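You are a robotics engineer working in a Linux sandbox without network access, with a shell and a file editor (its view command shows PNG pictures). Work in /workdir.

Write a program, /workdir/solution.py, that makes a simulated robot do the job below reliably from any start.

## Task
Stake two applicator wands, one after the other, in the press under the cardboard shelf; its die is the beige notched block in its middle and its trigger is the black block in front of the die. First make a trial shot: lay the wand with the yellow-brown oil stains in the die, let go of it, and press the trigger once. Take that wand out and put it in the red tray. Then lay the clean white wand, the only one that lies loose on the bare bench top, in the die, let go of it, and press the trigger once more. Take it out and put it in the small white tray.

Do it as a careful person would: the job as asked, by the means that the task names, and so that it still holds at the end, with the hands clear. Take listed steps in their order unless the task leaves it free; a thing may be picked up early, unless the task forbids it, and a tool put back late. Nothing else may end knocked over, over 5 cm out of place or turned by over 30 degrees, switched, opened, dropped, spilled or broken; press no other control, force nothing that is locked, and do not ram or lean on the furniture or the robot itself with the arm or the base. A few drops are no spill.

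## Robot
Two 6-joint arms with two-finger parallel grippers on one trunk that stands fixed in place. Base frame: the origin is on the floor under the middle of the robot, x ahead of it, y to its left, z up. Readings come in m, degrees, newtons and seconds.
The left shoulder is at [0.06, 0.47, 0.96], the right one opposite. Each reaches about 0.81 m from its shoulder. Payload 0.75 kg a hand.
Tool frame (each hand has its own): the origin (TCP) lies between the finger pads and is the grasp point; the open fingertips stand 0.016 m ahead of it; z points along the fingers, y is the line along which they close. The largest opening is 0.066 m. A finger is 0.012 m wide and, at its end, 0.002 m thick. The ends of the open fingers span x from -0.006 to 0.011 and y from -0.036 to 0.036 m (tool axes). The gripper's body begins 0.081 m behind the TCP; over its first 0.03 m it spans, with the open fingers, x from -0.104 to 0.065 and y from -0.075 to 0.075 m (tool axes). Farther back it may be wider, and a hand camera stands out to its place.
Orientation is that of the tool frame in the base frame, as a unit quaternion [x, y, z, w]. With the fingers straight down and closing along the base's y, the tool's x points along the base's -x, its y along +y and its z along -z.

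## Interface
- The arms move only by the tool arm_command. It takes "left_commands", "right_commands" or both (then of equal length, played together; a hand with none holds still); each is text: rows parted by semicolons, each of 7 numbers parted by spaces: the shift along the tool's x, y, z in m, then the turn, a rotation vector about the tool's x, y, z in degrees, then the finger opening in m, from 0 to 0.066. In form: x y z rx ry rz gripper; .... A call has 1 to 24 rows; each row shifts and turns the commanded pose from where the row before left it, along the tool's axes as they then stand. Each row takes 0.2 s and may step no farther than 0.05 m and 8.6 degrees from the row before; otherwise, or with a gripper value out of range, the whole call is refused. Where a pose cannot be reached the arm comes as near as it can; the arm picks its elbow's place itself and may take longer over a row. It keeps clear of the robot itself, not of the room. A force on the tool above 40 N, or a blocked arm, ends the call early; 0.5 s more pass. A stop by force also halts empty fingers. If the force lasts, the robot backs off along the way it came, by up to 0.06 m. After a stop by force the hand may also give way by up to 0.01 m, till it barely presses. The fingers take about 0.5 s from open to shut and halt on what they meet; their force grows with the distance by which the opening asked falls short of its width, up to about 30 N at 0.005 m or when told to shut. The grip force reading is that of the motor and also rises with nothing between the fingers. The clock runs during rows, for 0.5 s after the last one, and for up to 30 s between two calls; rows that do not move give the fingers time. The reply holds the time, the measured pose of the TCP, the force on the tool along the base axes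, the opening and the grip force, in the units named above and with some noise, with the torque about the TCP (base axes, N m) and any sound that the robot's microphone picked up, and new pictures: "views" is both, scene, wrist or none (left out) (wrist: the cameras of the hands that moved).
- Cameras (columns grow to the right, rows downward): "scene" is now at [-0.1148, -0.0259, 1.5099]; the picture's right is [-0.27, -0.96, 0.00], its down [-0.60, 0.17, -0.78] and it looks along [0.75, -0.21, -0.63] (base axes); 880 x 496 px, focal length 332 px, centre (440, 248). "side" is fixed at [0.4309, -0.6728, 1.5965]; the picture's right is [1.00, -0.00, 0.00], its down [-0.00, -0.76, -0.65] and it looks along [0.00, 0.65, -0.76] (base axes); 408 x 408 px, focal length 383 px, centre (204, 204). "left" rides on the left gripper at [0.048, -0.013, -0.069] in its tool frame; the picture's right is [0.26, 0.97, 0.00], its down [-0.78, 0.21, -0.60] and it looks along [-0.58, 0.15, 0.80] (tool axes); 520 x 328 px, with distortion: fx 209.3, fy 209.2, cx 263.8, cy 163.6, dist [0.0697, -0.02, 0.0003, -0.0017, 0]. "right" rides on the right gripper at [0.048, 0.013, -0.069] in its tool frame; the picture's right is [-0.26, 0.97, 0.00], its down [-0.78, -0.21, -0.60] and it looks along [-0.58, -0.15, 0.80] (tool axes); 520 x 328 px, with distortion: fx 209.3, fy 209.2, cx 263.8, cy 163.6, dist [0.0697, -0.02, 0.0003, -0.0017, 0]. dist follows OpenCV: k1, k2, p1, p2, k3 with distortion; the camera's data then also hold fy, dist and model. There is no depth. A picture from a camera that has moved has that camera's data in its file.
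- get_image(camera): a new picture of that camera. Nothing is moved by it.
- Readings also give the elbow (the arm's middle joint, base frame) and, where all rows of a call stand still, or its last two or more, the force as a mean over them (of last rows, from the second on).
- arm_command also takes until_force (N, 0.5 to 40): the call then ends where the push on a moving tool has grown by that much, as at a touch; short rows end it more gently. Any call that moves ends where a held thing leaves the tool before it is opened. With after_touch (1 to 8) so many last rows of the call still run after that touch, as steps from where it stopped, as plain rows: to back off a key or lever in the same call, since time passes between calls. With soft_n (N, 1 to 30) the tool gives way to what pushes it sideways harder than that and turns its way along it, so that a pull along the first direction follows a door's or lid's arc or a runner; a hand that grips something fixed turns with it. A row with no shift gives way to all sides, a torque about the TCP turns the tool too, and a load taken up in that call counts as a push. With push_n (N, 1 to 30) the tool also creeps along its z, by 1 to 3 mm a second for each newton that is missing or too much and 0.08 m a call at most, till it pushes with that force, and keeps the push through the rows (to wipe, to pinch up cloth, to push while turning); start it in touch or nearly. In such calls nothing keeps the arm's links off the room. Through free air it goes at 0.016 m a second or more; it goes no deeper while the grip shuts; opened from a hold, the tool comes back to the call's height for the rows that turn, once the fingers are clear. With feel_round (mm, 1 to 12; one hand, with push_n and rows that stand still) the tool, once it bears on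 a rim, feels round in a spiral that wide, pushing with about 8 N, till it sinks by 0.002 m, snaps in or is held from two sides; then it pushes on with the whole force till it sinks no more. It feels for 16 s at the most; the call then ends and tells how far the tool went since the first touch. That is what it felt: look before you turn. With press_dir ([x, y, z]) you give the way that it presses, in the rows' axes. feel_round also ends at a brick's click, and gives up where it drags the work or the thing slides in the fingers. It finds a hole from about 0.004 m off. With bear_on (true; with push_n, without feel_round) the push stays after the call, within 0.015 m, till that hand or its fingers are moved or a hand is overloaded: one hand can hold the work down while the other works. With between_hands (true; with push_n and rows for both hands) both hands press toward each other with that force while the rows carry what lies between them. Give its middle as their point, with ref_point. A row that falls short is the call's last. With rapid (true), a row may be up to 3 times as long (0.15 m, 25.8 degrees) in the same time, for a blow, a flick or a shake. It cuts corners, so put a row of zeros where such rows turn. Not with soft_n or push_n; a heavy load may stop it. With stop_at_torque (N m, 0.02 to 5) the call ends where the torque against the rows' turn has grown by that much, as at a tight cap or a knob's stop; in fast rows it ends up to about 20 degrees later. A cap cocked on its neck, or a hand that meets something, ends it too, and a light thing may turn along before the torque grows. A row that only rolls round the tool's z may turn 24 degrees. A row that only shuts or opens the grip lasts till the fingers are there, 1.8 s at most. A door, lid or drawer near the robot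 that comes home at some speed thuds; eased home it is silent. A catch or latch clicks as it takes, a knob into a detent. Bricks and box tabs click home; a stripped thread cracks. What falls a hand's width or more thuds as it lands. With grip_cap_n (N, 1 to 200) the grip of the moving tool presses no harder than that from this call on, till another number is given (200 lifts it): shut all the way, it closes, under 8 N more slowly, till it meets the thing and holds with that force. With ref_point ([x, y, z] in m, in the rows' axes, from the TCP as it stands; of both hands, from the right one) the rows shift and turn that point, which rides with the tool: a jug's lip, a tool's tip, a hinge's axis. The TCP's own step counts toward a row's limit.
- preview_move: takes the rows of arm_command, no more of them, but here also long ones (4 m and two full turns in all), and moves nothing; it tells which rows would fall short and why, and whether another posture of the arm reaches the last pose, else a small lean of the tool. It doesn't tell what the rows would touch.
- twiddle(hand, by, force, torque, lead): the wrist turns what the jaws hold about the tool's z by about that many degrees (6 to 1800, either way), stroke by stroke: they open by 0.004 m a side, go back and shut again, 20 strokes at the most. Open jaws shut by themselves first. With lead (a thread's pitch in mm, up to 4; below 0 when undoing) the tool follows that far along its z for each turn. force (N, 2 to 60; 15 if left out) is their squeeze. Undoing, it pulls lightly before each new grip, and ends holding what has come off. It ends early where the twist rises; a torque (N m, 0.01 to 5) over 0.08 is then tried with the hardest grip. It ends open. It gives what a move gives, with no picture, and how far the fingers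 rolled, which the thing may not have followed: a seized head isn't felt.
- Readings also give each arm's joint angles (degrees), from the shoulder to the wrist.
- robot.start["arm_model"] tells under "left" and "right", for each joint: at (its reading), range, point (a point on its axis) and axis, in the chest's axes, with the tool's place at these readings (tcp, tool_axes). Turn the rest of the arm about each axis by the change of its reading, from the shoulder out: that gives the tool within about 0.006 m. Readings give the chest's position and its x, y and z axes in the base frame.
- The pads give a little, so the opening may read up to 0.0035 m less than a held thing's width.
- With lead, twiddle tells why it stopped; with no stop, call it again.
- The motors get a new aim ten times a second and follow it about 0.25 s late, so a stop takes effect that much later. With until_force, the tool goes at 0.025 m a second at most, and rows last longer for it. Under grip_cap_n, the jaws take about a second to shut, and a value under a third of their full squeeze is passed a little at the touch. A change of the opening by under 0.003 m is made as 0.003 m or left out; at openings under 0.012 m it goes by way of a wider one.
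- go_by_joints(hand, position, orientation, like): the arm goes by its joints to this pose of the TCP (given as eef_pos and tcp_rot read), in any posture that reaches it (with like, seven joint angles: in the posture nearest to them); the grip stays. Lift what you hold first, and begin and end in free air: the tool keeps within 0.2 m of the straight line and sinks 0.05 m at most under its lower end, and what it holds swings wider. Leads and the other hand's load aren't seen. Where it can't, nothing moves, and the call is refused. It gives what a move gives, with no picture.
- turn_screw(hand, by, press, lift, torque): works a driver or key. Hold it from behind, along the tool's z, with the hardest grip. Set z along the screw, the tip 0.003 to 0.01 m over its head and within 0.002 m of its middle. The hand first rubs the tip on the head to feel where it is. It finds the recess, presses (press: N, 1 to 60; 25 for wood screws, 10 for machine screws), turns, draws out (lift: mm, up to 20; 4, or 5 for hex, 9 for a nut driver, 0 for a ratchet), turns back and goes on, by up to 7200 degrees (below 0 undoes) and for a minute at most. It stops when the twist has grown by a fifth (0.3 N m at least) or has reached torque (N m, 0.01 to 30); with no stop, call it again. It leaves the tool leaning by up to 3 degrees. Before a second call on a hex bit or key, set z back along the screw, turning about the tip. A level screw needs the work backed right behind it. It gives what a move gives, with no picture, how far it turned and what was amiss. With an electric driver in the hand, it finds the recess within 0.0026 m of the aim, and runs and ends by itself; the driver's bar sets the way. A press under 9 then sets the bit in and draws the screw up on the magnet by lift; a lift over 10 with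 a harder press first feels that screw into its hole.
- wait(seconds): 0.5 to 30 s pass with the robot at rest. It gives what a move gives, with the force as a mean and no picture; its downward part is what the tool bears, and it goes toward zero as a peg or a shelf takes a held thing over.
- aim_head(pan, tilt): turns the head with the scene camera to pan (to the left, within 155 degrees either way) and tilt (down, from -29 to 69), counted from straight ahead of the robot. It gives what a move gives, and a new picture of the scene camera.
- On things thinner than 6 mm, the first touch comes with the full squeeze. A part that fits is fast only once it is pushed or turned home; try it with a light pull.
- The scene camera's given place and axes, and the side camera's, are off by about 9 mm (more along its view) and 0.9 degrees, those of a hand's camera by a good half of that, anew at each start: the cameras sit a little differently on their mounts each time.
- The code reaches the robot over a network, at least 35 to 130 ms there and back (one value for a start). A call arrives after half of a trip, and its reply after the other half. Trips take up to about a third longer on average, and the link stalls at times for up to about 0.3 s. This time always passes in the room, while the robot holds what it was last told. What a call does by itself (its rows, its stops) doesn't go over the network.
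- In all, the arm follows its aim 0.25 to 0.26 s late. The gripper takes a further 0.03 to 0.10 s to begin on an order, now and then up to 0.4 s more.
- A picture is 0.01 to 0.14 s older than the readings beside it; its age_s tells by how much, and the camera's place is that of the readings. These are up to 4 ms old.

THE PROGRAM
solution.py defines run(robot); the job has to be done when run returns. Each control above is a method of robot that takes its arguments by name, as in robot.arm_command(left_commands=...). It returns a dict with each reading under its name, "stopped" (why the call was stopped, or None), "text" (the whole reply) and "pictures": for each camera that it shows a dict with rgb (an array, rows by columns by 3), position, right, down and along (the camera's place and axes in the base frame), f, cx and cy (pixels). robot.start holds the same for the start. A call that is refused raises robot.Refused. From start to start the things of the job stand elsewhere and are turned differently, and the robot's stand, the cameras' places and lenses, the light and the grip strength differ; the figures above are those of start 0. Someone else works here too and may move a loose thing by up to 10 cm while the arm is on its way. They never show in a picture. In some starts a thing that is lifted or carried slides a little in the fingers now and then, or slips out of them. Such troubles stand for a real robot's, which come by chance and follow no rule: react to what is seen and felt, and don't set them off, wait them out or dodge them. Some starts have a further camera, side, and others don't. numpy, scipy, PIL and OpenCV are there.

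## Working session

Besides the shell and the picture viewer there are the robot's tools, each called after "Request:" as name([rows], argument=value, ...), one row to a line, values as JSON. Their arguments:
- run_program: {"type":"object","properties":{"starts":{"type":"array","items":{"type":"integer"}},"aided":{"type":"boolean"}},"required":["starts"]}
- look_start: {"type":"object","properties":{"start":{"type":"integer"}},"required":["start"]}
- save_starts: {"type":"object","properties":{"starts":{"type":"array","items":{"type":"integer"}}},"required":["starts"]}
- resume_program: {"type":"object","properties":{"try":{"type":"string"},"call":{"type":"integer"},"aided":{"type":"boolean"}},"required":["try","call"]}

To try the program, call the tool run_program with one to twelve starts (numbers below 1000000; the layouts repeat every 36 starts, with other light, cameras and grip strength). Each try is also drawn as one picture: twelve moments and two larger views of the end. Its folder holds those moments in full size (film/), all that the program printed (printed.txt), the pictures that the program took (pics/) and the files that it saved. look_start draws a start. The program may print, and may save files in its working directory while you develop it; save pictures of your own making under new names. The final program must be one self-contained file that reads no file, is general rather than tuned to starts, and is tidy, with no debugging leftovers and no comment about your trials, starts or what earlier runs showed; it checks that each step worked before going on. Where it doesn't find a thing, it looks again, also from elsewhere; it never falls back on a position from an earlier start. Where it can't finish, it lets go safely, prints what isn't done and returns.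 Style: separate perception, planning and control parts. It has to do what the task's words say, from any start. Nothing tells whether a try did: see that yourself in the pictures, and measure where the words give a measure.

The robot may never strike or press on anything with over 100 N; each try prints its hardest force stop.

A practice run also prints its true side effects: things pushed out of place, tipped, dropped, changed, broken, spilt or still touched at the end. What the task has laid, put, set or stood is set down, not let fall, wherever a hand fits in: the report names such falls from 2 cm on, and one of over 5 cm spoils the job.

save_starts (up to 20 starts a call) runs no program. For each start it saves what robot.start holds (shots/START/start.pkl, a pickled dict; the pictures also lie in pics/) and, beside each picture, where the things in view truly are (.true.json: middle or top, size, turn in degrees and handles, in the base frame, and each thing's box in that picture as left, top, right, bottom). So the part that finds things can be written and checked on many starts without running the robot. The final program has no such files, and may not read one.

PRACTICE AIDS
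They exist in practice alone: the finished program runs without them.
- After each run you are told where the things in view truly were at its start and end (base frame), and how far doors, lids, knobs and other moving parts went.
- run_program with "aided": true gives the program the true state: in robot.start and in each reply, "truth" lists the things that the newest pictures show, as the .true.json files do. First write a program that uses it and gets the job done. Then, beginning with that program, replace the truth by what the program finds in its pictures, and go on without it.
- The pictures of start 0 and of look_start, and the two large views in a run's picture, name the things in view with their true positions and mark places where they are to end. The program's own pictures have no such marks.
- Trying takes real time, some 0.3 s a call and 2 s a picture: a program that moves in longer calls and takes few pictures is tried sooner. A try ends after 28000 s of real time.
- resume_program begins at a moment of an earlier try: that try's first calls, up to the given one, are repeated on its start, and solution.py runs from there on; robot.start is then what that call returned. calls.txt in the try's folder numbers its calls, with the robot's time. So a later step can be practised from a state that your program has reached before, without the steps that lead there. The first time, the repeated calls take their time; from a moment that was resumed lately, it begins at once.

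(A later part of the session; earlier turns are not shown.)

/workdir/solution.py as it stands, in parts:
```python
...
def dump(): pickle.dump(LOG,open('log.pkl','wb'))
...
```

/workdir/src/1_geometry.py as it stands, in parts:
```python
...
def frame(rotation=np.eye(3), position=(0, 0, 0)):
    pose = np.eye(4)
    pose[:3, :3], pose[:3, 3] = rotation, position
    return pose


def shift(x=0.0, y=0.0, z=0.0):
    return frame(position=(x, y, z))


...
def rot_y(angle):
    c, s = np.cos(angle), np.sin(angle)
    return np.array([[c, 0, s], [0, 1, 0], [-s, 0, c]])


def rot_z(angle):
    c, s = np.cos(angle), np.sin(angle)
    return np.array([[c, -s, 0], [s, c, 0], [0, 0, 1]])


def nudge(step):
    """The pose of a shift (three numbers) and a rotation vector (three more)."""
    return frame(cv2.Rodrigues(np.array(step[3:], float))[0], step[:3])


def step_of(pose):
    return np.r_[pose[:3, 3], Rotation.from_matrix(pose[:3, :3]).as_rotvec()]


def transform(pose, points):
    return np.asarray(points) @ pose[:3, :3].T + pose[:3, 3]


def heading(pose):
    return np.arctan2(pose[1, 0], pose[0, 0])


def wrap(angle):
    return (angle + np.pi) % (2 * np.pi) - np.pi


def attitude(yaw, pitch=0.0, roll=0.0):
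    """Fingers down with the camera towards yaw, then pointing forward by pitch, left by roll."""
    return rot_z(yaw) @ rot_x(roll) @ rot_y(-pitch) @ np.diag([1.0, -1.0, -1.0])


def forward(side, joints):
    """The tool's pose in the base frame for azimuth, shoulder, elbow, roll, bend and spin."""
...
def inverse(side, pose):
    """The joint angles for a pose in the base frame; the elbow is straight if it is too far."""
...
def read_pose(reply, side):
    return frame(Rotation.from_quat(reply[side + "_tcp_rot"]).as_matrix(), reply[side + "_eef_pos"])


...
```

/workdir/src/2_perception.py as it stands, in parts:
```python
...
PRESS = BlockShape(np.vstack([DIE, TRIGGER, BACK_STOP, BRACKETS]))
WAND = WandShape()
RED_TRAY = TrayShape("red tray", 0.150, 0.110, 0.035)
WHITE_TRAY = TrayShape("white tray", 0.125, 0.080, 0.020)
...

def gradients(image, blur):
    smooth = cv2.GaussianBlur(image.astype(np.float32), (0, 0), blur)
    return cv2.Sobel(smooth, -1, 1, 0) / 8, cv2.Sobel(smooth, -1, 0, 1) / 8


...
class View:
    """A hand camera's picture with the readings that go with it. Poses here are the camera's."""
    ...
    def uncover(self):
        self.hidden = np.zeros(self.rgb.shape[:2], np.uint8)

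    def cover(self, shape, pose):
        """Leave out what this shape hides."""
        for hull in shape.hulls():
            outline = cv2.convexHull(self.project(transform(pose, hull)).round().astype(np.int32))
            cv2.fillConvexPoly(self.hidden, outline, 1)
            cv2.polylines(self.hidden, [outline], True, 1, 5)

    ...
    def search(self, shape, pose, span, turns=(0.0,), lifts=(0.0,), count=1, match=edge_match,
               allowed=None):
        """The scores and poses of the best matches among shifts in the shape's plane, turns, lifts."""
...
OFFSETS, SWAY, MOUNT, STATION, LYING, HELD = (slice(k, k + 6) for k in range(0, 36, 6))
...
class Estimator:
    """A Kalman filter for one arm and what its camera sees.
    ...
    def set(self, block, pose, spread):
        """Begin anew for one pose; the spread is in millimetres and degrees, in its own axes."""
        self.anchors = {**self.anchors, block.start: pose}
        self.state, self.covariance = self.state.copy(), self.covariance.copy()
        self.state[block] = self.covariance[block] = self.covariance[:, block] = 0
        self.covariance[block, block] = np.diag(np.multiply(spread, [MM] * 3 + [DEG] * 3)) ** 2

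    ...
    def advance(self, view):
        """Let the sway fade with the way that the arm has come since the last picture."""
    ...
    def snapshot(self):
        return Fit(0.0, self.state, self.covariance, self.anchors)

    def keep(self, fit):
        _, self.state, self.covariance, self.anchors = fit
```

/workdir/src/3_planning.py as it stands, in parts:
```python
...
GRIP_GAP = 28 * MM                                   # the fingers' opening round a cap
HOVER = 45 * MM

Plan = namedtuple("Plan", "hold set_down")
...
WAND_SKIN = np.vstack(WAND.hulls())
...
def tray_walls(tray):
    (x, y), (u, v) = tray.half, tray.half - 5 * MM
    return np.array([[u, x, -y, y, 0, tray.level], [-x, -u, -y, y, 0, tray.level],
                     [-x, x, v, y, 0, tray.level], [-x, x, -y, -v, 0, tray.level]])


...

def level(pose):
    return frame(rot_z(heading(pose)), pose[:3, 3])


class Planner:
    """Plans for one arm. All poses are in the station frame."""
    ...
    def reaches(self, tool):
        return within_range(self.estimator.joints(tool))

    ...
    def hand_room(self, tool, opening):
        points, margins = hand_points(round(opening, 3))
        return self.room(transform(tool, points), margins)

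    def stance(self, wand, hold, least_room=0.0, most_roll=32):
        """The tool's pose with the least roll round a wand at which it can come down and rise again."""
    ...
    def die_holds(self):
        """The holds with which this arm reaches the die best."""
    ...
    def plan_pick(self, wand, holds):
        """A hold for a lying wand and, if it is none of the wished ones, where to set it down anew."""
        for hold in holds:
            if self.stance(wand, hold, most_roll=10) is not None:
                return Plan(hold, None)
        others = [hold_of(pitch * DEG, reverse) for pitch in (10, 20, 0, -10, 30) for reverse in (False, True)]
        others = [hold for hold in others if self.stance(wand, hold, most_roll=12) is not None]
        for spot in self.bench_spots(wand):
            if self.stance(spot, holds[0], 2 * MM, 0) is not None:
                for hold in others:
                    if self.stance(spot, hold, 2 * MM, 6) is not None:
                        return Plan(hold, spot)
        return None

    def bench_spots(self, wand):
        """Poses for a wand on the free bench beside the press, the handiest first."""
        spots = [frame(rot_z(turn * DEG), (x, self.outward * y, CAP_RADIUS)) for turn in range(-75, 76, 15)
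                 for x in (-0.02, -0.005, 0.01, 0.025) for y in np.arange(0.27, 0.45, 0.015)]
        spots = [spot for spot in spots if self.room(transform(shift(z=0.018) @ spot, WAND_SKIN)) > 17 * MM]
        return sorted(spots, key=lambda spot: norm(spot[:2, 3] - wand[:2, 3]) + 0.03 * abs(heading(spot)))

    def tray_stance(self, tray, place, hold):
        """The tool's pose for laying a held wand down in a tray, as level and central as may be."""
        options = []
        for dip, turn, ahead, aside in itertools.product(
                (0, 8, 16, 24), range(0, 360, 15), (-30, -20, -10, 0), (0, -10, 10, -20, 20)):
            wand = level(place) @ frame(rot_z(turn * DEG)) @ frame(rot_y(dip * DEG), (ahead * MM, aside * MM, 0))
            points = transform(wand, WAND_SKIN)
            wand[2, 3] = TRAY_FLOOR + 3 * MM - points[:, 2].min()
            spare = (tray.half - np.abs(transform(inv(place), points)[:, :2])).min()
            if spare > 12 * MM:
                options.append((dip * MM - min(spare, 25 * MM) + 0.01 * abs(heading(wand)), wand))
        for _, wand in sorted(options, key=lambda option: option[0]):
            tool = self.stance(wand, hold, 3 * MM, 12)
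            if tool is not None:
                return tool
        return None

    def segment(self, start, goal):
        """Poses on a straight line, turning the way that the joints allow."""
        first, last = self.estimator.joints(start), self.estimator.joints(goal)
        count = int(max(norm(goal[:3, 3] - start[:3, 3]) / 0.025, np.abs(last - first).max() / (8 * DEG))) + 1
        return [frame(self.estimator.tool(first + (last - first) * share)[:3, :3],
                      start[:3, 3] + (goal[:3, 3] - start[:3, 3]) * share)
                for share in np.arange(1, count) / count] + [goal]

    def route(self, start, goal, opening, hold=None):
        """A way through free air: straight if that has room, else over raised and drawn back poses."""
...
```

```bash
cd /workdir; python3 - <<'EOF'
p='/workdir/src/3_planning.py'; s=open(p).read()
a=s.index("        for spot in self.bench_spots(wand):"); b=s.index("    def bench_spots")
s=s[:a]+'''        spots = (spot for spot in self.bench_spots(wand) if self.stance(spot, holds[0], 3 * MM, 0) is not None)
        for spot, dip, hold in ((spot, dip, hold) for spot in spots for dip in (0, -10, -20) for hold in others):
            set_down = resting(spot, dip * DEG, SET_GAP)
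            if self.stance(set_down, hold, 3 * MM, 8) is not None:
                return Plan(hold, set_down)
        return None

'''+s[b:]
s=s.replace('''def level(pose):''','''def resting(spot, dip, height):
    """A wand's pose at a spot with its tip dipped and its lowest point at this height."""
    wand = spot @ frame(rot_y(dip))
    return shift(z=height - transform(wand, WAND_SKIN)[:, 2].min()) @ wand


def level(pose):''')
s=s.replace('''            wand = level(place) @ frame(rot_z(turn * DEG)) @ frame(rot_y(dip * DEG), (ahead * MM, aside * MM, 0))
            points = transform(wand, WAND_SKIN)
            wand[2, 3] = TRAY_FLOOR + 3 * MM - points[:, 2].min()
            spare = (tray.half - np.abs(transform(inv(place), points)[:, :2])).min()
''','''            spot = level(place) @ frame(rot_z(turn * DEG)) @ shift(ahead * MM, aside * MM)
            wand = resting(spot, dip * DEG, TRAY_FLOOR + SET_GAP)
            spare = (tray.half - np.abs(transform(inv(place) @ wand, WAND_SKIN)[:, :2])).min()
''')
s=s.replace("HOVER = 45 * MM\n","SET_GAP = 2.5 * MM                                   # under a wand when it is let go\nHOVER = 45 * MM\n")
s=s.replace("for x in (-0.02, -0.005, 0.01, 0.025) for y","for x in (-0.03, -0.015, 0.0, 0.025) for y")
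open(p,'w').write(s)
EOF
python3 t6.py "range(36)" | cut -c1-260 | sed 's/holds . die.*room//; s/\[ *0\.[^]]*\]//; s/  */ /g' > tmp/o.txt; grep left tmp/o.txt | head -12; grep -E "NO|None" tmp/o.txt; grep right tmp/o.txt | sed 's/pick.*toDie//' | tail -28
```

```text
0 left 4.4 pick ([ 18 312 19] y19 p30 r-0) set ([-24 347 24] y-166 p20 r4) h15 route 25 toDie (19, (0.101), (-0.08)) tray ([ 76 379 24] y-15 p30 r-6) yaw0 (48, (0.11), (-0.08)) t 2.3
1 left 4.4 pick ([ 18 312 19] y19 p30 r-0) set ([-24 347 24] y-166 p20 r4) h15 route 25 toDie (19, (0.101), (-0.08)) tray ([ 76 379 24] y-15 p30 r-6) yaw0 (48, (0.11), (-0.08)) t 2.2
2 left 2.8 pick ([ 18 312 19] y19 p30 r-0) set ([-24 347 24] y-166 p20 r4) h15 route 26 toDie (19, (0.1), (-0.08)) tray ([ 77 379 26] y-14 p27 r-8) yaw0 (43, (0.1), (-0.08)) t 2.3
3 left 4.4 pick ([ 17 312 19] y19 p30 r-0) set ([-27 318 26] y-151 p10 r4) h30 route 23 toDie (18, (0.101), (-0.08)) tray ([ 76 379 24] y-15 p30 r-6) yaw0 (39, (0.101), (-0.08)) t 1.9
4 left 4.4 pick ([ 17 312 19] y19 p30 r-0) set ([-11 347 26] y-166 p10 r4) h15 route 22 toDie (20, (0.101), (-0.08)) NO TRAY t 2.5
5 left 4.4 pick ([ 18 312 19] y19 p30 r-0) set ([-24 347 24] y-166 p20 r4) h15 route 25 toDie (19, (0.101), (-0.08)) tray ([ 76 379 24] y-15 p30 r-6) yaw0 (48, (0.11), (-0.08)) t 2.2
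6 left 4.4 pick ([ 17 312 19] y19 p30 r-0) set ([-27 318 26] y-151 p10 r4) h30 route 22 toDie (18, (0.101), (-0.08)) tray ([ 76 379 24] y-15 p30 r-6) yaw0 (40, (0.101), (-0.08)) t 2.2
7 left 4.4 pick ([ 17 312 19] y19 p30 r-0) set ([-27 318 26] y-151 p10 r4) h30 route 23 toDie (18, (0.101), (-0.08)) tray ([ 76 379 24] y-15 p30 r-6) yaw0 (48, (0.11), (-0.08)) t 1.8
8 left 2.8 pick ([ 18 312 19] y19 p30 r-0) set ([-24 347 24] y-166 p20 r4) h15 route 26 toDie (19, (0.1), (-0.08)) tray ([ 77 379 26] y-14 p27 r-8) yaw0 (43, (0.1), (-0.08)) t 2.4
9 left 4.4 pick ([ 17 312 19] y19 p30 r-0) set ([-27 318 26] y-151 p10 r4) h30 route 23 toDie (18, (0.101), (-0.08)) tray ([ 76 379 24] y-15 p30 r-6) yaw0 (48, (0.11), (-0.08)) t 1.8
10 left 4.4 pick ([ 17 312 19] y19 p30 r-0) set ([-27 318 26] y-151 p10 r4) h30 route 23 toDie (18, (0.101), (-0.08)) tray ([ 76 379 24] y-15 p30 r-6) yaw0 (48, (0.11), (-0.08)) t 1.9
11 left -1.6 pick ([ 18 312 19] y19 p30 r-0) set ([-24 347 24] y-166 p20 r4) h15 route 27 toDie (20, (0.099), (-0.08)) tray ([ 77 380 26] y-13 p27 r-12) yaw0 (42, (0.099), (-0.08)) t 3.0
4 left 4.4 pick ([ 17 312 19] y19 p30 r-0) set ([-11 347 26] y-166 p10 r4) h15 route 22 toDie (20, (0.101), (-0.08)) NO TRAY t 2.5
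14 left 4.4 pick ([ 18 312 19] y19 p30 r-0) set ([-11 347 26] y-166 p10 r4) h15 route 23 toDie (20, (0.101), (-0.08)) NO TRAY t 2.5
18 left 4.4 pick ([ 17 312 19] y19 p30 r-0) set ([-27 318 26] y-151 p10 r4) h30 route 22 toDie (18, (0.101), (-0.08)) NO TRAY t 3.3
28 left 4.4 pick ([ 17 312 19] y19 p30 r-0) set ([-11 347 26] y-166 p10 r4) h15 route 22 toDie (20, (0.101), (-0.08)) NO TRAY t 3.5
34 left 4.4 pick ([ 18 312 19] y19 p30 r-0) set ([-11 347 26] y-166 p10 r4) h15 route 23 toDie (20, (0.101), (-0.08)) NO TRAY t 2.8
8 right 4.4  (19, (0.101), (-0.08)) tray ([ 157 -389 24] y-23 p30 r2) yaw142 (30, (0.101), (-0.08)) t 0.9
9 right 4.4  (18, (0.101), (-0.08)) tray ([ 78 -348 24] y-0 p30 r0) yaw-30 (25, (0.101), (-0.08)) t 1.1
10 right 4.4  (20, (0.101), (-0.08)) tray ([ 84 -416 24] y83 p30 r-2) yaw98 (29, (0.101), (-0.08)) t 1.6
11 right 4.4  (28, (0.101), (-0.08)) tray ([ 76 -376 24] y69 p30 r-2) yaw84 (32, (0.101), (-0.08)) t 2.0
12 right 4.4  (20, (0.101), (-0.08)) tray ([ 81 -421 24] y45 p30 r-2) yaw-120 (32, (0.101), (-0.08)) t 1.6
13 right 4.4  (20, (0.101), (-0.08)) tray ([ 55 -311 27] y-1 p22 r2) yaw-1 (25, (0.11), (-0.08)) t 2.3
14 right 4.4  (20, (0.101), (-0.08)) tray ([ 127 -419 24] y49 p30 r-2) yaw64 (33, (0.101), (-0.08)) t 1.5
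15 right 4.4  (19, (0.101), (-0.08)) tray ([ 153 -424 24] y-1 p30 r-2) yaw14 (31, (0.101), (-0.08)) t 0.7
16 right 4.4  (27, (0.101), (-0.08)) tray ([ 88 -360 24] y78 p30 r-2) yaw93 (30, (0.101), (-0.08)) t 2.6
17 right 4.4  (19, (0.101), (-0.08)) tray ([ 119 -406 24] y-4 p30 r0) yaw176 (28, (0.101), (-0.08)) t 1.1
18 right 4.4  (19, (0.101), (-0.08)) tray ([ 82 -402 24] y-55 p30 r0) yaw-70 (27, (0.101), (-0.08)) t 1.4
19 right 4.4  (20, (0.101), (-0.08)) tray ([ 147 -339 24] y66 p30 r-2) yaw81 (34, (0.101), (-0.08)) t 1.5
20 right 4.4  (19, (0.101), (-0.08)) tray ([ 108 -444 24] y-7 p30 r-2) yaw8 (30, (0.101), (-0.08)) t 1.1
21 right 4.4  (20, (0.101), (-0.08)) tray ([ 104 -390 24] y-3 p30 r0) yaw-3 (30, (0.11), (-0.08)) t 1.1
22 right 4.4  (20, (0.101), (-0.08)) tray ([ 83 -337 24] y88 p30 r-2) yaw-77 (32, (0.101), (-0.08)) t 2.3
23 right 4.4  (20, (0.101), (-0.08)) tray ([ 43 -425 24] y-1 p30 r12) yaw-16 (33, (0.101), (-0.08)) t 1.5
24 right 4.4  (20, (0.101), (-0.08)) tray ([ 122 -396 24] y24 p30 r-2) yaw39 (35, (0.101), (-0.08)) t 1.7
25 right 4.4  (20, (0.101), (-0.08)) tray ([ 181 -467 24] y79 p30 r-6) yaw-86 (33, (0.101), (-0.08)) t 1.8
26 right 4.4  (28, (0.101), (-0.08)) tray ([ 83 -384 24] y84 p30 r-2) yaw99 (31, (0.101), (-0.08)) t 3.2
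27 right 4.4  (19, (0.101), (-0.08)) tray ([ 111 -434 24] y87 p30 r-2) yaw-78 (31, (0.101), (-0.08)) t 2.3
28 right 4.4  (19, (0.101), (-0.08)) tray ([ 60 -442 24] y-6 p30 r-2) yaw9 (28, (0.101), (-0.08)) t 1.1
29 right 4.4  (30, (0.101), (-0.08)) tray ([ 75 -329 24] y7 p30 r0) yaw-23 (25, (0.101), (-0.08)) t 2.7
30 right 4.4  (19, (0.101), (-0.08)) tray ([ 81 -436 24] y65 p30 r-2) yaw80 (32, (0.101), (-0.08)) t 1.5
31 right 4.4  (18, (0.101), (-0.08)) tray ([ 103 -340 36] y41 p14 r0) yaw146 (41, (0.101), (-0.08)) t 8.0
32 right 4.4  (19, (0.101), (-0.08)) tray ([ 91 -460 24] y65 p30 r-2) yaw80 (33, (0.101), (-0.08)) t 1.0
33 right 3.3  (19, (0.101), (-0.08)) tray ([ 122 -356 24] y-2 p30 r0) yaw-167 (28, (0.101), (-0.08)) t 0.7
34 right 4.4  (18, (0.101), (-0.08)) tray ([ 138 -351 24] y104 p30 r-2) yaw119 (33, (0.101), (-0.08)) t 3.0
35 right 4.4  (19, (0.101), (-0.08)) tray ([ 93 -382 24] y4 p30 r0) yaw4 (27, (0.101), (-0.08)) t 1.0
```

```bash
cd /workdir; cat > src/4_control.py <<'EOF'


# ======================================================================================
# Control
# ======================================================================================
SLACK = DEG * np.array([[-0.1, -1.4, -0.35, -0.15, -0.15, -0.15],  # how far a joint's command must lead
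                        [0.1, 0.4, 0.15, 0.15, 0.15, 0.15]])       # for it to move back or forth
TRIFLE = 0.03 * DEG
GRIP_FORCE = 12


class Arm:
    """Moves one arm through joint readings, leading each joint by what its friction takes."""

    def __init__(self, robot, side):
        self.robot, self.side = robot, side
        self.reply = robot.start
        self.command = read_pose(self.reply, side)
        self.opening = WIDE_OPEN

    @property
    def joints(self):
        return inverse(self.side, read_pose(self.reply, self.side))

    @property
    def gap(self):
        return self.reply[self.side + "_opening"]

    def play(self, aims, **options):
        """Command these poses in turn. Tells whether the arm ran through without a stop."""
        rows = []
        for aim in aims:
            whole = step_of(inv(self.command) @ aim)
            for left in range(1 + int(max(norm(whole[:3]) / 0.045, norm(whole[3:]) / (8.2 * DEG))), 0, -1):
                step = step_of(inv(self.command) @ aim) / left
                self.command = self.command @ nudge(step)
                rows.append(" ".join(f"{value:.6f}" for value in (*step[:3], *step[3:] / DEG, self.opening)))
        for first in range(0, len(rows), 24):
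            self.reply = self.robot.arm_command(**{self.side + "_commands": "; ".join(rows[first:first + 24])},
                                                **options)
            if self.reply["stopped"] or "out of reach" in self.reply["text"]:
                self.command = read_pose(self.reply, self.side)
                return False
        return True

    def follow(self, path, rest=1):
        """Go through these joint readings and rest there for some rows."""
        here = self.joints
        lead = inverse(self.side, self.command) - here
        aims = []
        for joints in path:
            lead = np.where(joints > here + TRIFLE, np.maximum(lead, SLACK[1]), lead)
            lead = np.where(joints < here - TRIFLE, np.minimum(lead, SLACK[0]), lead)
            aims.append(forward(self.side, joints + lead))
            here = joints
        return self.play(aims + aims[-1:] * rest)

    def trim(self, joints, steps=1):
        """A short, exact move. The shoulder sticks most, so its part, if small, goes to the other joints."""
        here = self.joints
        if abs(joints[1] - here[1]) < 0.35 * DEG:
            there = inv(forward(self.side, joints))
            effects = np.array([step_of(there @ forward(self.side, joints + step)) / 1e-5
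                                for step in np.eye(6) * 1e-5]).T * np.repeat([1.0, 0.02], 3)[:, None]
            shares = np.linalg.lstsq(np.delete(effects, 1, 1), effects[:, 1], rcond=None)[0]
            joints = joints + np.insert(shares, 1, -1) * (joints[1] - here[1])
        return self.follow(np.linspace(here, joints, steps + 1)[1:])

    def set_fingers(self, opening, force=GRIP_FORCE):
        self.opening = opening
        return self.play([self.command] * 4, grip_cap_n=force)

    def picture(self):
        self.reply = self.robot.get_image(camera=self.side)
        return View(self.reply, self.side)
EOF
cat > src/5_task.py <<'EOF'


# ======================================================================================
# The job
# ======================================================================================
class Setback(Exception):
    """A step did not work; the step above it may try again."""


class Hand:
    """One arm with its camera, its estimate of where things are and its skills."""

    def __init__(self, robot, side):
        self.side = side
        self.arm = Arm(robot, side)
        self.estimator = Estimator(side, robot.start)
        self.planner = Planner(self.estimator)
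        self.outward = self.planner.outward
        self.holding = False

    # ---- moving ----
    @property
    def tool(self):
        return self.estimator.tool(self.arm.joints)

    @property
    def hold(self):
        return self.estimator.pose(HELD) if self.holding else None

    def pose(self, x, outward, z, yaw=0, pitch=35, roll=0):
        """A tool pose given for the left hand, and mirrored for the right one."""
        return frame(attitude(self.outward * yaw * DEG, pitch * DEG, self.outward * roll * DEG),
                     (x, self.outward * outward, z))

    def check(self, ran_through):
        if self.holding and self.arm.gap < CAP_RADIUS:
            self.holding = False
            raise Setback("the wand slipped out of the fingers")
        if not ran_through:
            raise Setback(f"the {self.side} arm was stopped: {self.arm.reply['stopped']}")

    def travel(self, goal):
        path = self.planner.route(self.tool, goal, self.arm.gap, self.hold)
        if path is None:
            raise Setback(f"the {self.side} hand has no free way")
        self.check(self.arm.follow([self.estimator.joints(pose) for pose in path]))

    def move(self, goal, tolerance=1.0):
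        """A short straight move, corrected until the tool is within the tolerance."""
        for _ in range(4):
            way = norm(goal[:3, 3] - self.tool[:3, 3])
            self.check(self.arm.trim(self.estimator.joints(goal), 1 + int(way / (8 * MM))))
            if norm(goal[:3, 3] - self.tool[:3, 3]) < tolerance:
                break

    def rise(self, height=HOVER):
        self.move(shift(z=height) @ self.tool, 10 * MM)

    def set_fingers(self, opening):
        self.check(self.arm.set_fingers(opening))

    def swing(self, goal):
        """Move high above the bench, before the station is known; the goal is in the base frame."""
        path = self.planner.segment(self.tool, inv(self.estimator.pose(STATION)) @ goal)
        self.check(self.arm.follow([self.estimator.joints(pose) for pose in path]))

    def park(self):
        self.swing(frame(attitude(self.outward * np.pi), (0.30, self.outward * 0.40, 1.08)))

    # ---- looking ----
    def look(self):
        """Take a picture, and learn from it where the fingers and a held wand are."""
        view, estimator = self.arm.picture(), self.estimator
        estimator.advance(view)
        if view.fingers.opening > WIDE_OPEN - 3 * MM:
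            self.track(view, view.fingers, MOUNT, 16 * MM, 0, 16 * MM, 0.6)
        view.cover(view.fingers, estimator.seen(view, MOUNT))
        if self.holding:
            estimator.set(HELD, estimator.pose(HELD), (1.5, 0.3, 0.7, 0.1, 1.0, 1.0))
            self.track(view, WAND, HELD, 6 * MM, 0, 0, 0.3)
            view.cover(WAND, estimator.seen(view, HELD))
        return view

    def track(self, view, shape, block, span, turn, lift, least):
        """Fit a shape near where it is expected. Tells whether it is there."""
        estimator = self.estimator
        found = view.search(shape, estimator.seen(view, block), (span, span), spread(turn, 3 * DEG),
                            spread(lift, 4 * MM), 2, wand_match if shape is WAND else edge_match)
        fits = [estimator.fit(view, shape, block, guess) for guess in [None] + [pose for _, pose in found]]
        best = max(fits, key=lambda fit: fit.quality)
        if best.quality > least:
            estimator.keep(best)
        self.last_quality = best.quality
        return best.quality > least

    def find_press(self, expected):
        estimator = self.estimator
        self.swing(self.pose(0.38, 0.22, 1.0, 0, 25))
        for stand in ((0.43, 0.04, 0.96, 0, 38, -10), (0.46, 0.07, 0.97, 0, 40, -10), (0.42, -0.02, 0.96, 0, 38, -20)):
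            self.swing(self.pose(*stand))
            view = self.look()
            estimator.set(STATION, expected, (100, 100, 5, 0.1, 0.1, 1))
            camera = estimator.seen(view, STATION)
            rough = view.search(PRESS, camera, (0.08, 0.12), spread(6 * DEG, 3 * DEG), spread(0.02, 0.01), 6)
            fine = [view.search(PRESS, pose, (0.012, 0.012), spread(4 * DEG, 2 * DEG), spread(0.015, 0.005))
                    for _, pose in rough]
            fits = [estimator.fit(view, PRESS, STATION, found[0][1]) for found in fine if found]
            before = estimator.snapshot()
            for fit in sorted(fits, key=lambda fit: -fit.quality)[:1]:
                self.last_quality = fit.quality
                if fit.quality > 0.5:
                    estimator.keep(fit)
                    if self.view_die():
                        return
                    estimator.keep(before)
        raise Setback(f"the {self.side} hand's camera did not find the press")

    def view_die(self):
        """Look at the die from above, from two sides."""
        seen = False
        for stand in ((-0.04, 0.0, 0.125), (-0.03, 0.05, 0.105)):
            poses = [self.pose(*stand, 0, 35, roll) for roll in range(-6, -45, -4)]
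            self.travel(next(pose for pose in poses if self.planner.reaches(pose)))
            seen = self.track(self.look(), PRESS, STATION, 12 * MM, 0, 4 * MM, 0.5) or seen
        return seen

    def survey(self, stands):
        """Pictures from those of the stands that are free."""
        for stand in stands:
            goal = self.pose(*stand)
            if self.planner.reaches(goal) and self.planner.hand_room(goal, self.arm.gap) > 10 * MM:
                self.travel(goal)
                yield self.look()

    def find_tray(self, tray):
        estimator = self.estimator
        for view in self.survey([(0.04, 0.39, 0.20, 15, 38), (0.06, 0.46, 0.24, 25, 38), (0.0, 0.34, 0.24, 0, 42)]):
            camera = estimator.seen(view, STATION)
            found = view.search(tray, camera @ shift(0.13, self.outward * 0.4), (0.18, 0.18),
                                np.arange(0, 180, 4) * DEG, count=3)
            for _, pose in found:
                estimator.set(LYING, inv(camera) @ pose, (10, 10, 2, 0.5, 0.5, 5))
                if self.track(view, tray, LYING, 6 * MM, 3 * DEG, 0, 0.45):
                    place = level(estimator.pose(LYING))
                    place[2, 3] = 0
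                    self.planner.obstacles["tray"] = (place, tray_walls(tray))
                    return place
        raise Setback(f"the {tray.name} was not found")

    def find_wand(self):
        estimator = self.estimator
        for view in self.survey([(-0.04, 0.31, 0.13, 5, 35), (-0.03, 0.38, 0.15, 15, 35), (0.0, 0.33, 0.2, 5, 35)]):
            camera = estimator.seen(view, STATION)
            found = view.search(WAND, camera @ shift(0.03, self.outward * 0.33, CAP_RADIUS), (0.1, 0.14),
                                np.arange(0, 360, 6) * DEG, count=4, match=wand_match)
            for score, pose in found:
                estimator.set(LYING, inv(camera) @ pose, (6, 6, 1, 0.1, 1, 5))
                if score > 0.4 and self.track(view, WAND, LYING, 6 * MM, 6 * DEG, 0, 0.45):
                    return level(estimator.pose(LYING))
        raise Setback("the wand was not found")

    # ---- handling ----
    def see_wand(self, span, at_die):
        view = self.look()
        if at_die:
            view.cover(WAND, self.estimator.seen(view, LYING))
            self.track(view, PRESS, STATION, 4 * MM, 0, 0, 0.45)
            view.uncover()
            view.cover(view.fingers, self.estimator.seen(view, MOUNT))
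        if not self.track(view, WAND, LYING, span, span * 10, 0, 0.4):
            raise Setback("the wand is not where it was")
        return level(self.estimator.pose(LYING))

    def stance(self, wand, hold, least_room):
        tool = self.planner.stance(wand, hold, least_room)
        if tool is None:
            raise Setback(f"the {self.side} hand cannot get at that place")
        return tool

    def grasp(self, wand, hold, at_die=False):
        estimator = self.estimator
        estimator.set(LYING, wand, (6, 6, 1, 0.1, 1, 5))
        self.travel(shift(z=HOVER) @ self.stance(wand, hold, -5 * MM))
        wand = self.see_wand(20 * MM, at_die)
        self.arm.opening = GRIP_GAP
        for height, tolerance in ((18 * MM, 3 * MM), (5 * MM, 2 * MM)):
            self.move(shift(z=height) @ self.stance(wand, hold, -5 * MM), tolerance)
            wand = self.see_wand(4 * MM, at_die)
        tool = self.stance(wand, hold, -5 * MM)
        self.move(tool, MM)
        self.see_wand(3 * MM, at_die)
        self.set_fingers(0.0)
        if not CAP_RADIUS < self.arm.gap < 2.4 * CAP_RADIUS:
            raise Setback("the fingers missed the cap")
        hold = hold @ shift((inv(hold) @ inv(self.tool) @ wand)[0, 3], 0, (inv(hold) @ inv(self.tool) @ wand)[2, 3])
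        estimator.set(HELD, hold, (1.5, 0.5, 1.0, 0.1, 1.5, 1.0))
        self.holding = True
        self.rise()
        self.look()

    def release(self):
        self.holding = False
        self.set_fingers(GRIP_GAP)
        self.rise()
        self.set_fingers(WIDE_OPEN)

    def lower(self, tool):
        """Set the held wand down with the tool at this pose."""
        self.travel(shift(z=HOVER) @ tool)
        self.move(shift(z=8 * MM) @ tool, 3 * MM)
        self.move(tool, 1.5 * MM)
        self.look()
        wand = level(self.tool @ self.hold)
        self.release()
        return wand

    def pick_for_die(self, wand):
        holds = self.planner.die_holds()
        for _ in range(3):
            plan = self.planner.plan_pick(wand, holds)
            if plan is None:
                break
            self.grasp(wand, plan.hold)
            if plan.set_down is None:
                return
            wand = self.lower(self.stance(plan.set_down, self.hold, 0))
            wand[2, 3] = CAP_RADIUS
        raise Setback("the wand lies where the hand cannot take it")

    def lay_in_die(self):
        goal = resting(LAID, 1.5 * DEG, TRIGGER[5] + SET_GAP)
        self.travel(shift(z=HOVER) @ self.stance(goal, self.hold, -5 * MM))
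        for height, tolerance in ((22 * MM, 2 * MM), (10 * MM, MM), (0, MM)):
            self.track(self.look(), PRESS, STATION, 8 * MM, 0, 0, 0.45)
            self.move(shift(z=height) @ self.stance(goal, self.hold, -5 * MM), tolerance)
        self.track(self.look(), PRESS, STATION, 3 * MM, 0, 0, 0.45)
        self.release()
        self.estimator.set(LYING, LAID, (4, 3, 1, 0.1, 1, 5))
        return self.see_wand(10 * MM, True)

    def press_trigger(self):
        corner = shift(-FINGER_SPAN[0], 0, -FINGER_END)
        poses = [frame(attitude(0, 30 * DEG, -self.outward * roll * DEG), BUTTON) @ corner for roll in range(4, 40, 2)]
        touch = next(pose for pose in poses if self.planner.reaches(pose))
        self.travel(shift(z=HOVER) @ touch)
        self.track(self.look(), PRESS, STATION, 8 * MM, 0, 0, 0.45)
        self.set_fingers(0.0)
        self.move(shift(z=15 * MM) @ touch, 2 * MM)
        self.track(self.look(), PRESS, STATION, 4 * MM, 0, 0, 0.45)
        self.move(shift(z=5 * MM) @ touch, MM)
        aim = self.arm.command
        for depth in range(1, 9):
            self.arm.play([shift(z=-2 * depth * MM) @ aim] * 2)
            print("press", 5 - 2 * depth, (self.tool[:3, 3] - touch[:3, 3]) * 1000, self.arm.reply[self.side + "_contact_force"],
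                  [l for l in self.arm.reply["text"].split("\n") if "sound" in l or "hear" in l], [t.get("now") for t in self.arm.reply.get("truth", []) if "trigger" in t["name"]])
        self.rise()
        self.set_fingers(WIDE_OPEN)

    def lay_in_tray(self, tray, place):
        tool = self.planner.tray_stance(tray, place, self.hold)
        if tool is None:
            raise Setback(f"the hand cannot get into the {tray.name}")
        self.lower(tool)
        self.look()

    def withdraw(self):
        self.travel(self.pose(-0.15, 0.3, 0.25, 10, 20))


def run(robot):
    right, left = Hand(robot, "right"), Hand(robot, "left")
    left.park()
    right.park()
    expected = shift(0.51, 0.0, 0.75)
    for hand, tray in ((right, RED_TRAY), (left, WHITE_TRAY)):
        hand.find_press(expected)
        place = hand.find_tray(tray)
        hand.pick_for_die(hand.find_wand())
        wand = hand.lay_in_die()
        if hand is not right:
            hand.withdraw()
        right.press_trigger()
        if hand is not right:
            right.withdraw()
        hand.grasp(wand, hand.planner.die_holds()[0], True)
        hand.lay_in_tray(tray, place)
        hand.withdraw()
EOF
python3 - <<'EOF'
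p='/workdir/src/2_perception.py'; s=open(p).read()
s=s.replace('''def gradients(image''','''def spread(extent, step):
    """Values from -extent to extent, about a step apart."""
    count = round(extent / step)
    return np.linspace(-extent, extent, 2 * count + 1) if count else np.zeros(1)


def gradients(image''')
open(p,'w').write(s)
EOF
cat > devwrap.py <<'EOF'


# ---------------- development wrapper (not part of the final program) ----------------
import pickle as _pk, traceback as _tb, time as _time
np.set_printoptions(precision=1, suppress=True, linewidth=200)
_LOG = []; _S = dict(n=0, truth={}, org=None)
def _ypr(T):
    a = Rotation.from_matrix(T[:3, :3] @ np.diag([1., -1, -1])).as_euler('ZXY', degrees=True)
    return '(%s y%.0f p%.0f r%.0f)' % (T[:3, 3] * 1000, a[0], -a[2], a[1])
def _wp(T): return '(%s h%.1f d%.1f)' % (T[:3, 3] * 1000, heading(T) / DEG, -np.arcsin(T[2, 0]) / DEG)
def _truth(r):
    for t in r.get('truth', []) or []: _S['truth'][t['name']] = dict(t, n=_S['n'])
    if _S['org'] is None and 'middle press die' in _S['truth']: _S['org'] = np.array(_S['truth']['middle press die']['top']) - [0, 0, .037]
def _tw(side):
    t = _S['truth'].get('oil-stained wand' if side == 'right' else 'applicator wand')
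    if t is None or _S['org'] is None or t['n'] != _S['n']: return None
    return np.array(t['centre']) - _S['org'], t.get('yaw', 0) - 90, t.get('tilt')
class _Proxy:
    def __init__(s, robot): s._r = robot; s.start = robot.start; s.Refused = robot.Refused; _truth(robot.start)
    def __getattr__(s, name):
        f = getattr(s._r, name)
        def g(**k):
            r = f(**k); _S['n'] += 1; _truth(r); _LOG.append(dict(n=_S['n'], name=name, args=k, r=r))
            extra = [l for l in r['text'].split('\n') if not l.startswith(('time', 'left', 'right', 'chest', 'head'))] if name != 'get_image' else []
            if r.get('stopped') or extra: print('   #%d !! %s %s' % (_S['n'], r.get('stopped'), ' | '.join(extra)[:400]))
            return r
        return g
def _wrap(cls, name, after=None, before=None):
    f = getattr(cls, name)
    def g(self, *a, **k):
        if before: before(self, *a, **k)
        out = f(self, *a, **k)
        if after: after(self, out, *a, **k)
        return out
    setattr(cls, name, g)
for _n in ('find_press', 'find_tray', 'find_wand', 'grasp', 'lower', 'release', 'lay_in_die', 'press_trigger', 'lay_in_tray', 'withdraw', 'check_tray', 'recover'):
    if hasattr(Hand, _n): _wrap(Hand, _n, before=lambda s, *a, _n=_n, **k: print('== %s %s #%d' % (s.side, _n, _S['n'])))
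def _after_track(s, ok, view, shape, block, *a, **k):
    e = s.estimator
    _LOG.append(dict(n=_S['n'], name='track', side=s.side, block=block, shape=getattr(shape, 'name', type(shape).__name__), fit=tuple(e.snapshot()), ok=ok, holding=s.holding))
    if block == MOUNT and s.last_quality > .75: return
    m = '   #%d %s q%.2f%s' % (_S['n'], {MOUNT.start: 'fing', STATION.start: 'press', LYING.start: 'lying', HELD.start: 'held'}[block.start], s.last_quality, '' if ok else ' FAIL')
    if shape is WAND:
        W = e.pose(LYING) if block == LYING else s.tool @ e.pose(HELD)
        m += ' ' + _wp(W)
        t = _tw(s.side)
        if t: m += ' err %s dh %.0f tilt %s' % ((transform(W, [.017, 0, 0]) - t[0]) * 1000, wrap(heading(W) - t[1] * DEG) / DEG, t[2])
        m += ' intool %s' % (transform(inv(s.tool) @ W, [0, 0, 0]) * 1000)
    elif block == LYING: m += ' ' + _wp(e.pose(LYING))
    elif block == STATION: m += ' tool ' + _ypr(s.tool)
    print(m)
_wrap(Hand, 'track', after=_after_track)
_wrap(Hand, 'move', after=lambda s, o, goal, *a, **k: print('   #%d move %s err %s' % (_S['n'], _ypr(goal), np.r_[(s.tool[:3, 3] - goal[:3, 3]) * 1000, step_of(inv(goal) @ s.tool)[3:] / DEG])))
_wrap(Hand, 'travel', after=lambda s, o, goal, *a, **k: print('   #%d travel %s err %s' % (_S['n'], _ypr(goal), (s.tool[:3, 3] - goal[:3, 3]) * 1000)))
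_wrap(Hand, 'set_fingers', after=lambda s, o, w: print('   #%d fingers %.0f -> %.1f force %s' % (_S['n'], w * 1000, s.arm.gap * 1000, s.arm.reply[s.side + '_grip_force'])))
_run = run
def run(robot):
    _LOG.append(dict(n=0, name='start', r=robot.start)); t0 = _time.process_time()
    try: _run(_Proxy(robot))
    except Exception: print(_tb.format_exc()[-900:])
    _pk.dump(_LOG, open('log.pkl', 'wb')); print('calls', _S['n'], 'cpu %.0f' % (_time.process_time() - t0))
    print('\n' * 2)
EOF
cat > mk.sh <<'EOF'
#!/bin/bash
cd /workdir; cat src/[1-5]_*.py > solution.py; [ "$1" = final ] || cat devwrap.py >> solution.py; [ -n "$2" ] && cat $2 >> solution.py; python3 -c "import solution" && python3 -m pyflakes solution.py 2>/dev/null; wc -l solution.py
EOF
chmod +x mk.sh; ./mk.sh
```

```text
1129 solution.py
```

Request:
run_program(starts=[1], aided=true)

```text
start 1: the program ran to its end; ended at 17 s after 6 calls; force stops 0; side effects: none; picture: runs/010_start1/film.png
truly, at the start (base frame, m): oil-stained wand middle [0.465, -0.347, 0.759], turned 0.0 degrees; middle press die top [0.485, -0.043, 0.787], turned -90.0 degrees; middle press trigger middle [0.474, -0.055, 0.785], slid to -0.0 (shut 0.0, open 0.003); reject tray middle [0.658, -0.48, 0.767], turned -9.0 degrees; applicator wand middle [0.495, 0.266, 0.759], turned -71.0 degrees; weighing tray middle [0.6, 0.335, 0.76], turned 0.0 degrees; flocked tip middle [0.461, 0.255, 0.759], turned -71.0 degrees; masking tape roll middle [0.604, 0.208, 0.803], turned -20.0 degrees; staking pin middle [0.511, -0.122, 0.796], slid to -0.0 (shut 0.0, open 0.006); wide tape roll middle [0.603, 0.206, 0.772], turned -70.0 degrees; wand stem middle [0.696, 0.119, 0.905], turned 128.0 degrees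; square bottle cap middle [0.485, 0.377, 0.763], turned -42.0 degrees; wand stem middle [0.708, 0.069, 0.905], turned 118.0 degrees; wand stem middle [0.694, 0.095, 0.905], turned -72.0 degrees; flocked tip middle [0.465, -0.382, 0.759], turned 0.0 degrees; wand stem middle [0.696, 0.002, 0.905], turned 146.0 degrees
truly, at the end (base frame, m): oil-stained wand middle [0.465, -0.347, 0.759], turned 0.0 degrees; middle press die top [0.485, -0.043, 0.787], turned -90.0 degrees; middle press trigger middle [0.474, -0.055, 0.785], slid to -0.0 (shut 0.0, open 0.003); reject tray middle [0.658, -0.48, 0.767], turned -9.0 degrees; applicator wand middle [0.495, 0.266, 0.759], turned -71.0 degrees; weighing tray middle [0.6, 0.335, 0.76], turned 0.0 degrees; staking pin middle [0.511, 0.011, 0.796], slid to -0.0 (shut 0.0, open 0.006); staking pin middle [0.511, -0.122, 0.796], slid to -0.0 (shut 0.0, open 0.006); wand stem middle [0.696, 0.002, 0.905], turned 146.0 degrees; wand stem middle [0.708, 0.069, 0.905], turned 118.0 degrees; wand stem middle [0.721, 0.001, 0.905], turned 178.0 degrees; wand stem middle [0.696, 0.119, 0.905], turned 128.0 degrees; plastic bag middle [0.731, 0.011, 0.912]; cardboard sheet middle [0.737, -0.012, 0.892], turned -90.0 degrees; wand stem middle [0.694, 0.095, 0.905], turned -72.0 degrees; cardboard sheet middle [0.737, -0.01, 0.885], turned -91.0 degrees
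truly, parts that move: middle press trigger slides from 0 (shut) to 3 (open) mm: -0 at the start, -0 to -0 on the way, -0 at the end; staking pin slides from 0 (shut) to 6 (open) mm: -0 at the start, -0 to -0 on the way, -0 at the end; fan head turns from 0 (shut) to 45 (open) degrees: -0 at the start, -0 to -0 on the way, -0 at the end; fan rotor turns from 0 (shut) to 360 (open) degrees: 0 at the start, 0 to 0 on the way, 0 at the end
== right find_press #2
    try: _run(_Proxy(robot))
         ~~~~^^^^^^^^^^^^^^^
  File "solution.py", line 1056, in run
    hand.find_press(expected)
    ~~~~~~~~~~~~~~~^^^^^^^^^^
  File "solution.py", line 1099, in g
    out = f(self, *a, **k)
  File "solution.py", line 881, in find_press
    view = self.look()
  File "solution.py", line 853, in look
    view, estimator = self.arm.picture(), self.estimator
                      ~~~~~~~~~~~~~~~~^^
  File "solution.py", line 780, in picture
    return View(self.reply, self.side)
  File "solution.py", line 323, in __init__
    self.joints = inverse(side, read_pose(reply, side))
                                ~~~~~~~~~^^^^^^^^^^^^^
  File "solution.py", line 104, in read_pose
    return frame(Rotation.from_quat(reply[side + "_tcp_rot"]).as_matrix(), reply[side + "_eef_pos"])
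                                    ~~~~~^^^^^^^^^^^^^^^^^^^
KeyError: 'right_tcp_rot'

calls 6 cpu 0
```

```bash
cd /workdir; wc -l src/*; python3 - <<'EOF'
p='/workdir/src/4_control.py'; s=open(p).read()
s=s.replace('''        self.reply = self.robot.get_image(camera=self.side)
''','''        self.play([self.command], views="wrist")
''')
open(p,'w').write(s)
EOF
./mk.sh
```

```text
  127 src/1_geometry.py
  381 src/2_perception.py
  197 src/3_planning.py
   75 src/4_control.py
  287 src/5_task.py
 1067 total
1129 solution.py
```

Request:
run_program(starts=[1], aided=true)

```text
start 1: the program ran to its end; ended at 359 s after 197 calls; force stops 0; side effects: none; picture: runs/011_start1/film.png
truly, at the start (base frame, m): oil-stained wand middle [0.465, -0.347, 0.759], turned 0.0 degrees; middle press die top [0.485, -0.043, 0.787], turned -90.0 degrees; middle press trigger middle [0.474, -0.055, 0.785], slid to -0.0 (shut 0.0, open 0.003); reject tray middle [0.658, -0.48, 0.767], turned -9.0 degrees; applicator wand middle [0.495, 0.266, 0.759], turned -71.0 degrees; weighing tray middle [0.6, 0.335, 0.76], turned 0.0 degrees; flocked tip middle [0.461, 0.255, 0.759], turned -71.0 degrees; masking tape roll middle [0.604, 0.208, 0.803], turned -20.0 degrees; staking pin middle [0.511, -0.122, 0.796], slid to -0.0 (shut 0.0, open 0.006); wide tape roll middle [0.603, 0.206, 0.772], turned -70.0 degrees; wand stem middle [0.696, 0.119, 0.905], turned 128.0 degrees; square bottle cap middle [0.485, 0.377, 0.763], turned -42.0 degrees; wand stem middle [0.708, 0.069, 0.905], turned 118.0 degrees; wand stem middle [0.694, 0.095, 0.905], turned -72.0 degrees; flocked tip middle [0.465, -0.382, 0.759], turned 0.0 degrees; wand stem middle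 [0.696, 0.002, 0.905], turned 146.0 degrees
truly, at the end (base frame, m): middle press die top [0.485, -0.043, 0.787], turned -90.0 degrees; middle press trigger middle [0.474, -0.055, 0.785], slid to -0.0 (shut 0.0, open 0.003); reject tray middle [0.658, -0.48, 0.767], turned -9.0 degrees; applicator wand middle [0.492, -0.044, 0.79], turned 159.0 degrees; weighing tray middle [0.6, 0.335, 0.76], turned 0.0 degrees; staking pin middle [0.511, 0.011, 0.796], slid to -0.0 (shut 0.0, open 0.006); flocked tip middle [0.492, -0.074, 0.771], turned 158.0 degrees; staking pin middle [0.511, -0.122, 0.796], slid to -0.0 (shut 0.0, open 0.006); wand stem middle [0.696, 0.002, 0.905], turned 146.0 degrees; wand stem middle [0.708, 0.069, 0.905], turned 118.0 degrees; wand stem middle [0.721, 0.001, 0.905], turned 178.0 degrees; wand stem middle [0.696, 0.119, 0.905], turned 128.0 degrees; cardboard sheet middle [0.737, -0.008, 0.878], turned -90.0 degrees; cardboard sheet middle [0.737, -0.01, 0.885], turned -91.0 degrees; cardboard sheet middle [0.737, -0.012, 0.892], turned -90.0 degrees; plastic bag middle [0.731, 0.011, 0.912]
truly, parts that move: middle press trigger slides from 0 (shut) to 3 (open) mm: -0 at the start, -0 to 3 on the way, -0 at the end; staking pin slides from 0 (shut) to 6 (open) mm: -0 at the start, -0 to 6 on the way, -0 at the end; fan head turns from 0 (shut) to 45 (open) degrees: -0 at the start, -0 to -0 on the way, -0 at the end; fan rotor turns from 0 (shut) to 360 (open) degrees: 0 at the start, 0 to 0 on the way, 0 at the end; middle press air lever turns from 90 (shut) to 0 (open) degrees: 0 at the start, 0 to 0 on the way, 0 at the end; fan switch slides from 0 (shut) to 12 (open) mm: 0 at the start, 0 to 0 on the way, 0 at the end
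1 intool [ 1.8 -0.3 10.9]
   #173 press q0.66 tool ([-25.3  -0.7  57.5] y-1 p29 r0)
== left release #173
   #174 fingers 28 -> 28.5 force 0.0
   #175 move ([-26.9  -0.1  97.7] y-1 p29 r0) err [-0.   0.5 -1.3  0.2 -0.   0.1]
   #176 fingers 66 -> 66.0 force 0.1
   #177 press q0.69 tool ([-27.1  -0.1  99.1] y-1 p29 r0)
   #177 lying q0.63 ([-18.2  -0.7  45.6] h-0.2 d0.8) err [ 1.8  0.2 -0.6] dh -0 tilt 90 intool [-17.8   1.   51.3]
== left withdraw #177
   #178 travel ([-150.  300.  250.] y10 p20 r0) err [-0.9  1.2  8.9]
== right press_trigger #178
   #179 travel ([-17.8 -25.   96.2] y-0 p30 r4) err [-2.4  1.4  3.9]
   #180 press q0.67 tool ([-20.5 -23.2  98.9] y0 p30 r4)
   #181 fingers 0 -> 0.0 force 2.7
   #182 move ([-17.8 -25.   66.2] y-0 p30 r4) err [-0.5 -0.2  0.4 -0.2 -0.   0.1]
   #183 press q0.64 tool ([-18.  -25.2  66.4] y-0 p30 r4)
   #184 move ([-17.8 -25.   56.2] y-0 p30 r4) err [ 0.8 -0.1  0.4 -0.3  0.3  0.2]
press 3 [ 1.1 -0.   3.4] [0.0, 1.9, 5.0] [] [-0.0]
press 1 [ 0.5 -0.8 -0.2] [-4.6, -4.7, 6.0] [] [0.0002]
   #187 !! None heard: click
press -1 [ 0.8 -0.4 -2.1] [-7.9, -10.1, 6.7] ['heard: click'] [0.0022]
press -3 [ 1.2 -0.2 -2.1] [-1.5, -1.0, 6.1] [] [0.0023]
press -5 [ 1.2 -0.2 -3.1] [-6.2, -6.0, 7.7] [] [0.003]
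press -7 [ 1.5  0.  -3.2] [-6.1, -6.7, 9.8] [] [0.003]
press -9 [ 2.1  0.6 -3.5] [-4.9, -3.3, 12.1] [] [0.003]
press -11 [ 2.4  0.8 -3.6] [-5.5, -4.7, 14.2] [] [0.003]
   #193 move ([-15.4 -24.2  92.5] y-0 p31 r4) err [-1.  -2.  -5.2 -0.6 -0.7  0.1]
   #194 fingers 66 -> 65.7 force 0.1
== right withdraw #194
   #195 travel ([-150. -300.  250.] y-10 p20 r-0) err [-2.1 -0.1  5.3]
== left grasp #195
   #196 travel ([-26.2  -0.7 100.3] y-0 p30 r0) err [-0.9  1.6  0.9]
   #197 press q0.63 tool ([-27.2   0.7 101.2] y-0 p30 r0)
   #197 lying q0.25 FAIL ([-18.2  -0.7  45.6] h-0.2 d-0.0) err [-8.2  0.2  5.6] dh -69 tilt 122 intool [-19.8   1.8  52.7]
Traceback (most recent call last):
  File "solution.py", line 1126, in run
    try: _run(_Proxy(robot))
         ~~~~^^^^^^^^^^^^^^^
  File "solution.py", line 1065, in run
    hand.grasp(wand, hand.planner.die_holds()[0], True)
    ~~~~~~~~~~^^^^^^^^^^^^^^^^^^^^^^^^^^^^^^^^^^^^^^^^^
  File "solution.py", line 1099, in g
    out = f(self, *a, **k)
  File "solution.py", line 964, in grasp
    wand = self.see_wand(20 * MM, at_die)
  File "solution.py", line 951, in see_wand
    raise Setback("the wand is not where it was")
<run_path>.Setback: the wand is not where it was

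calls 197 cpu 42
```

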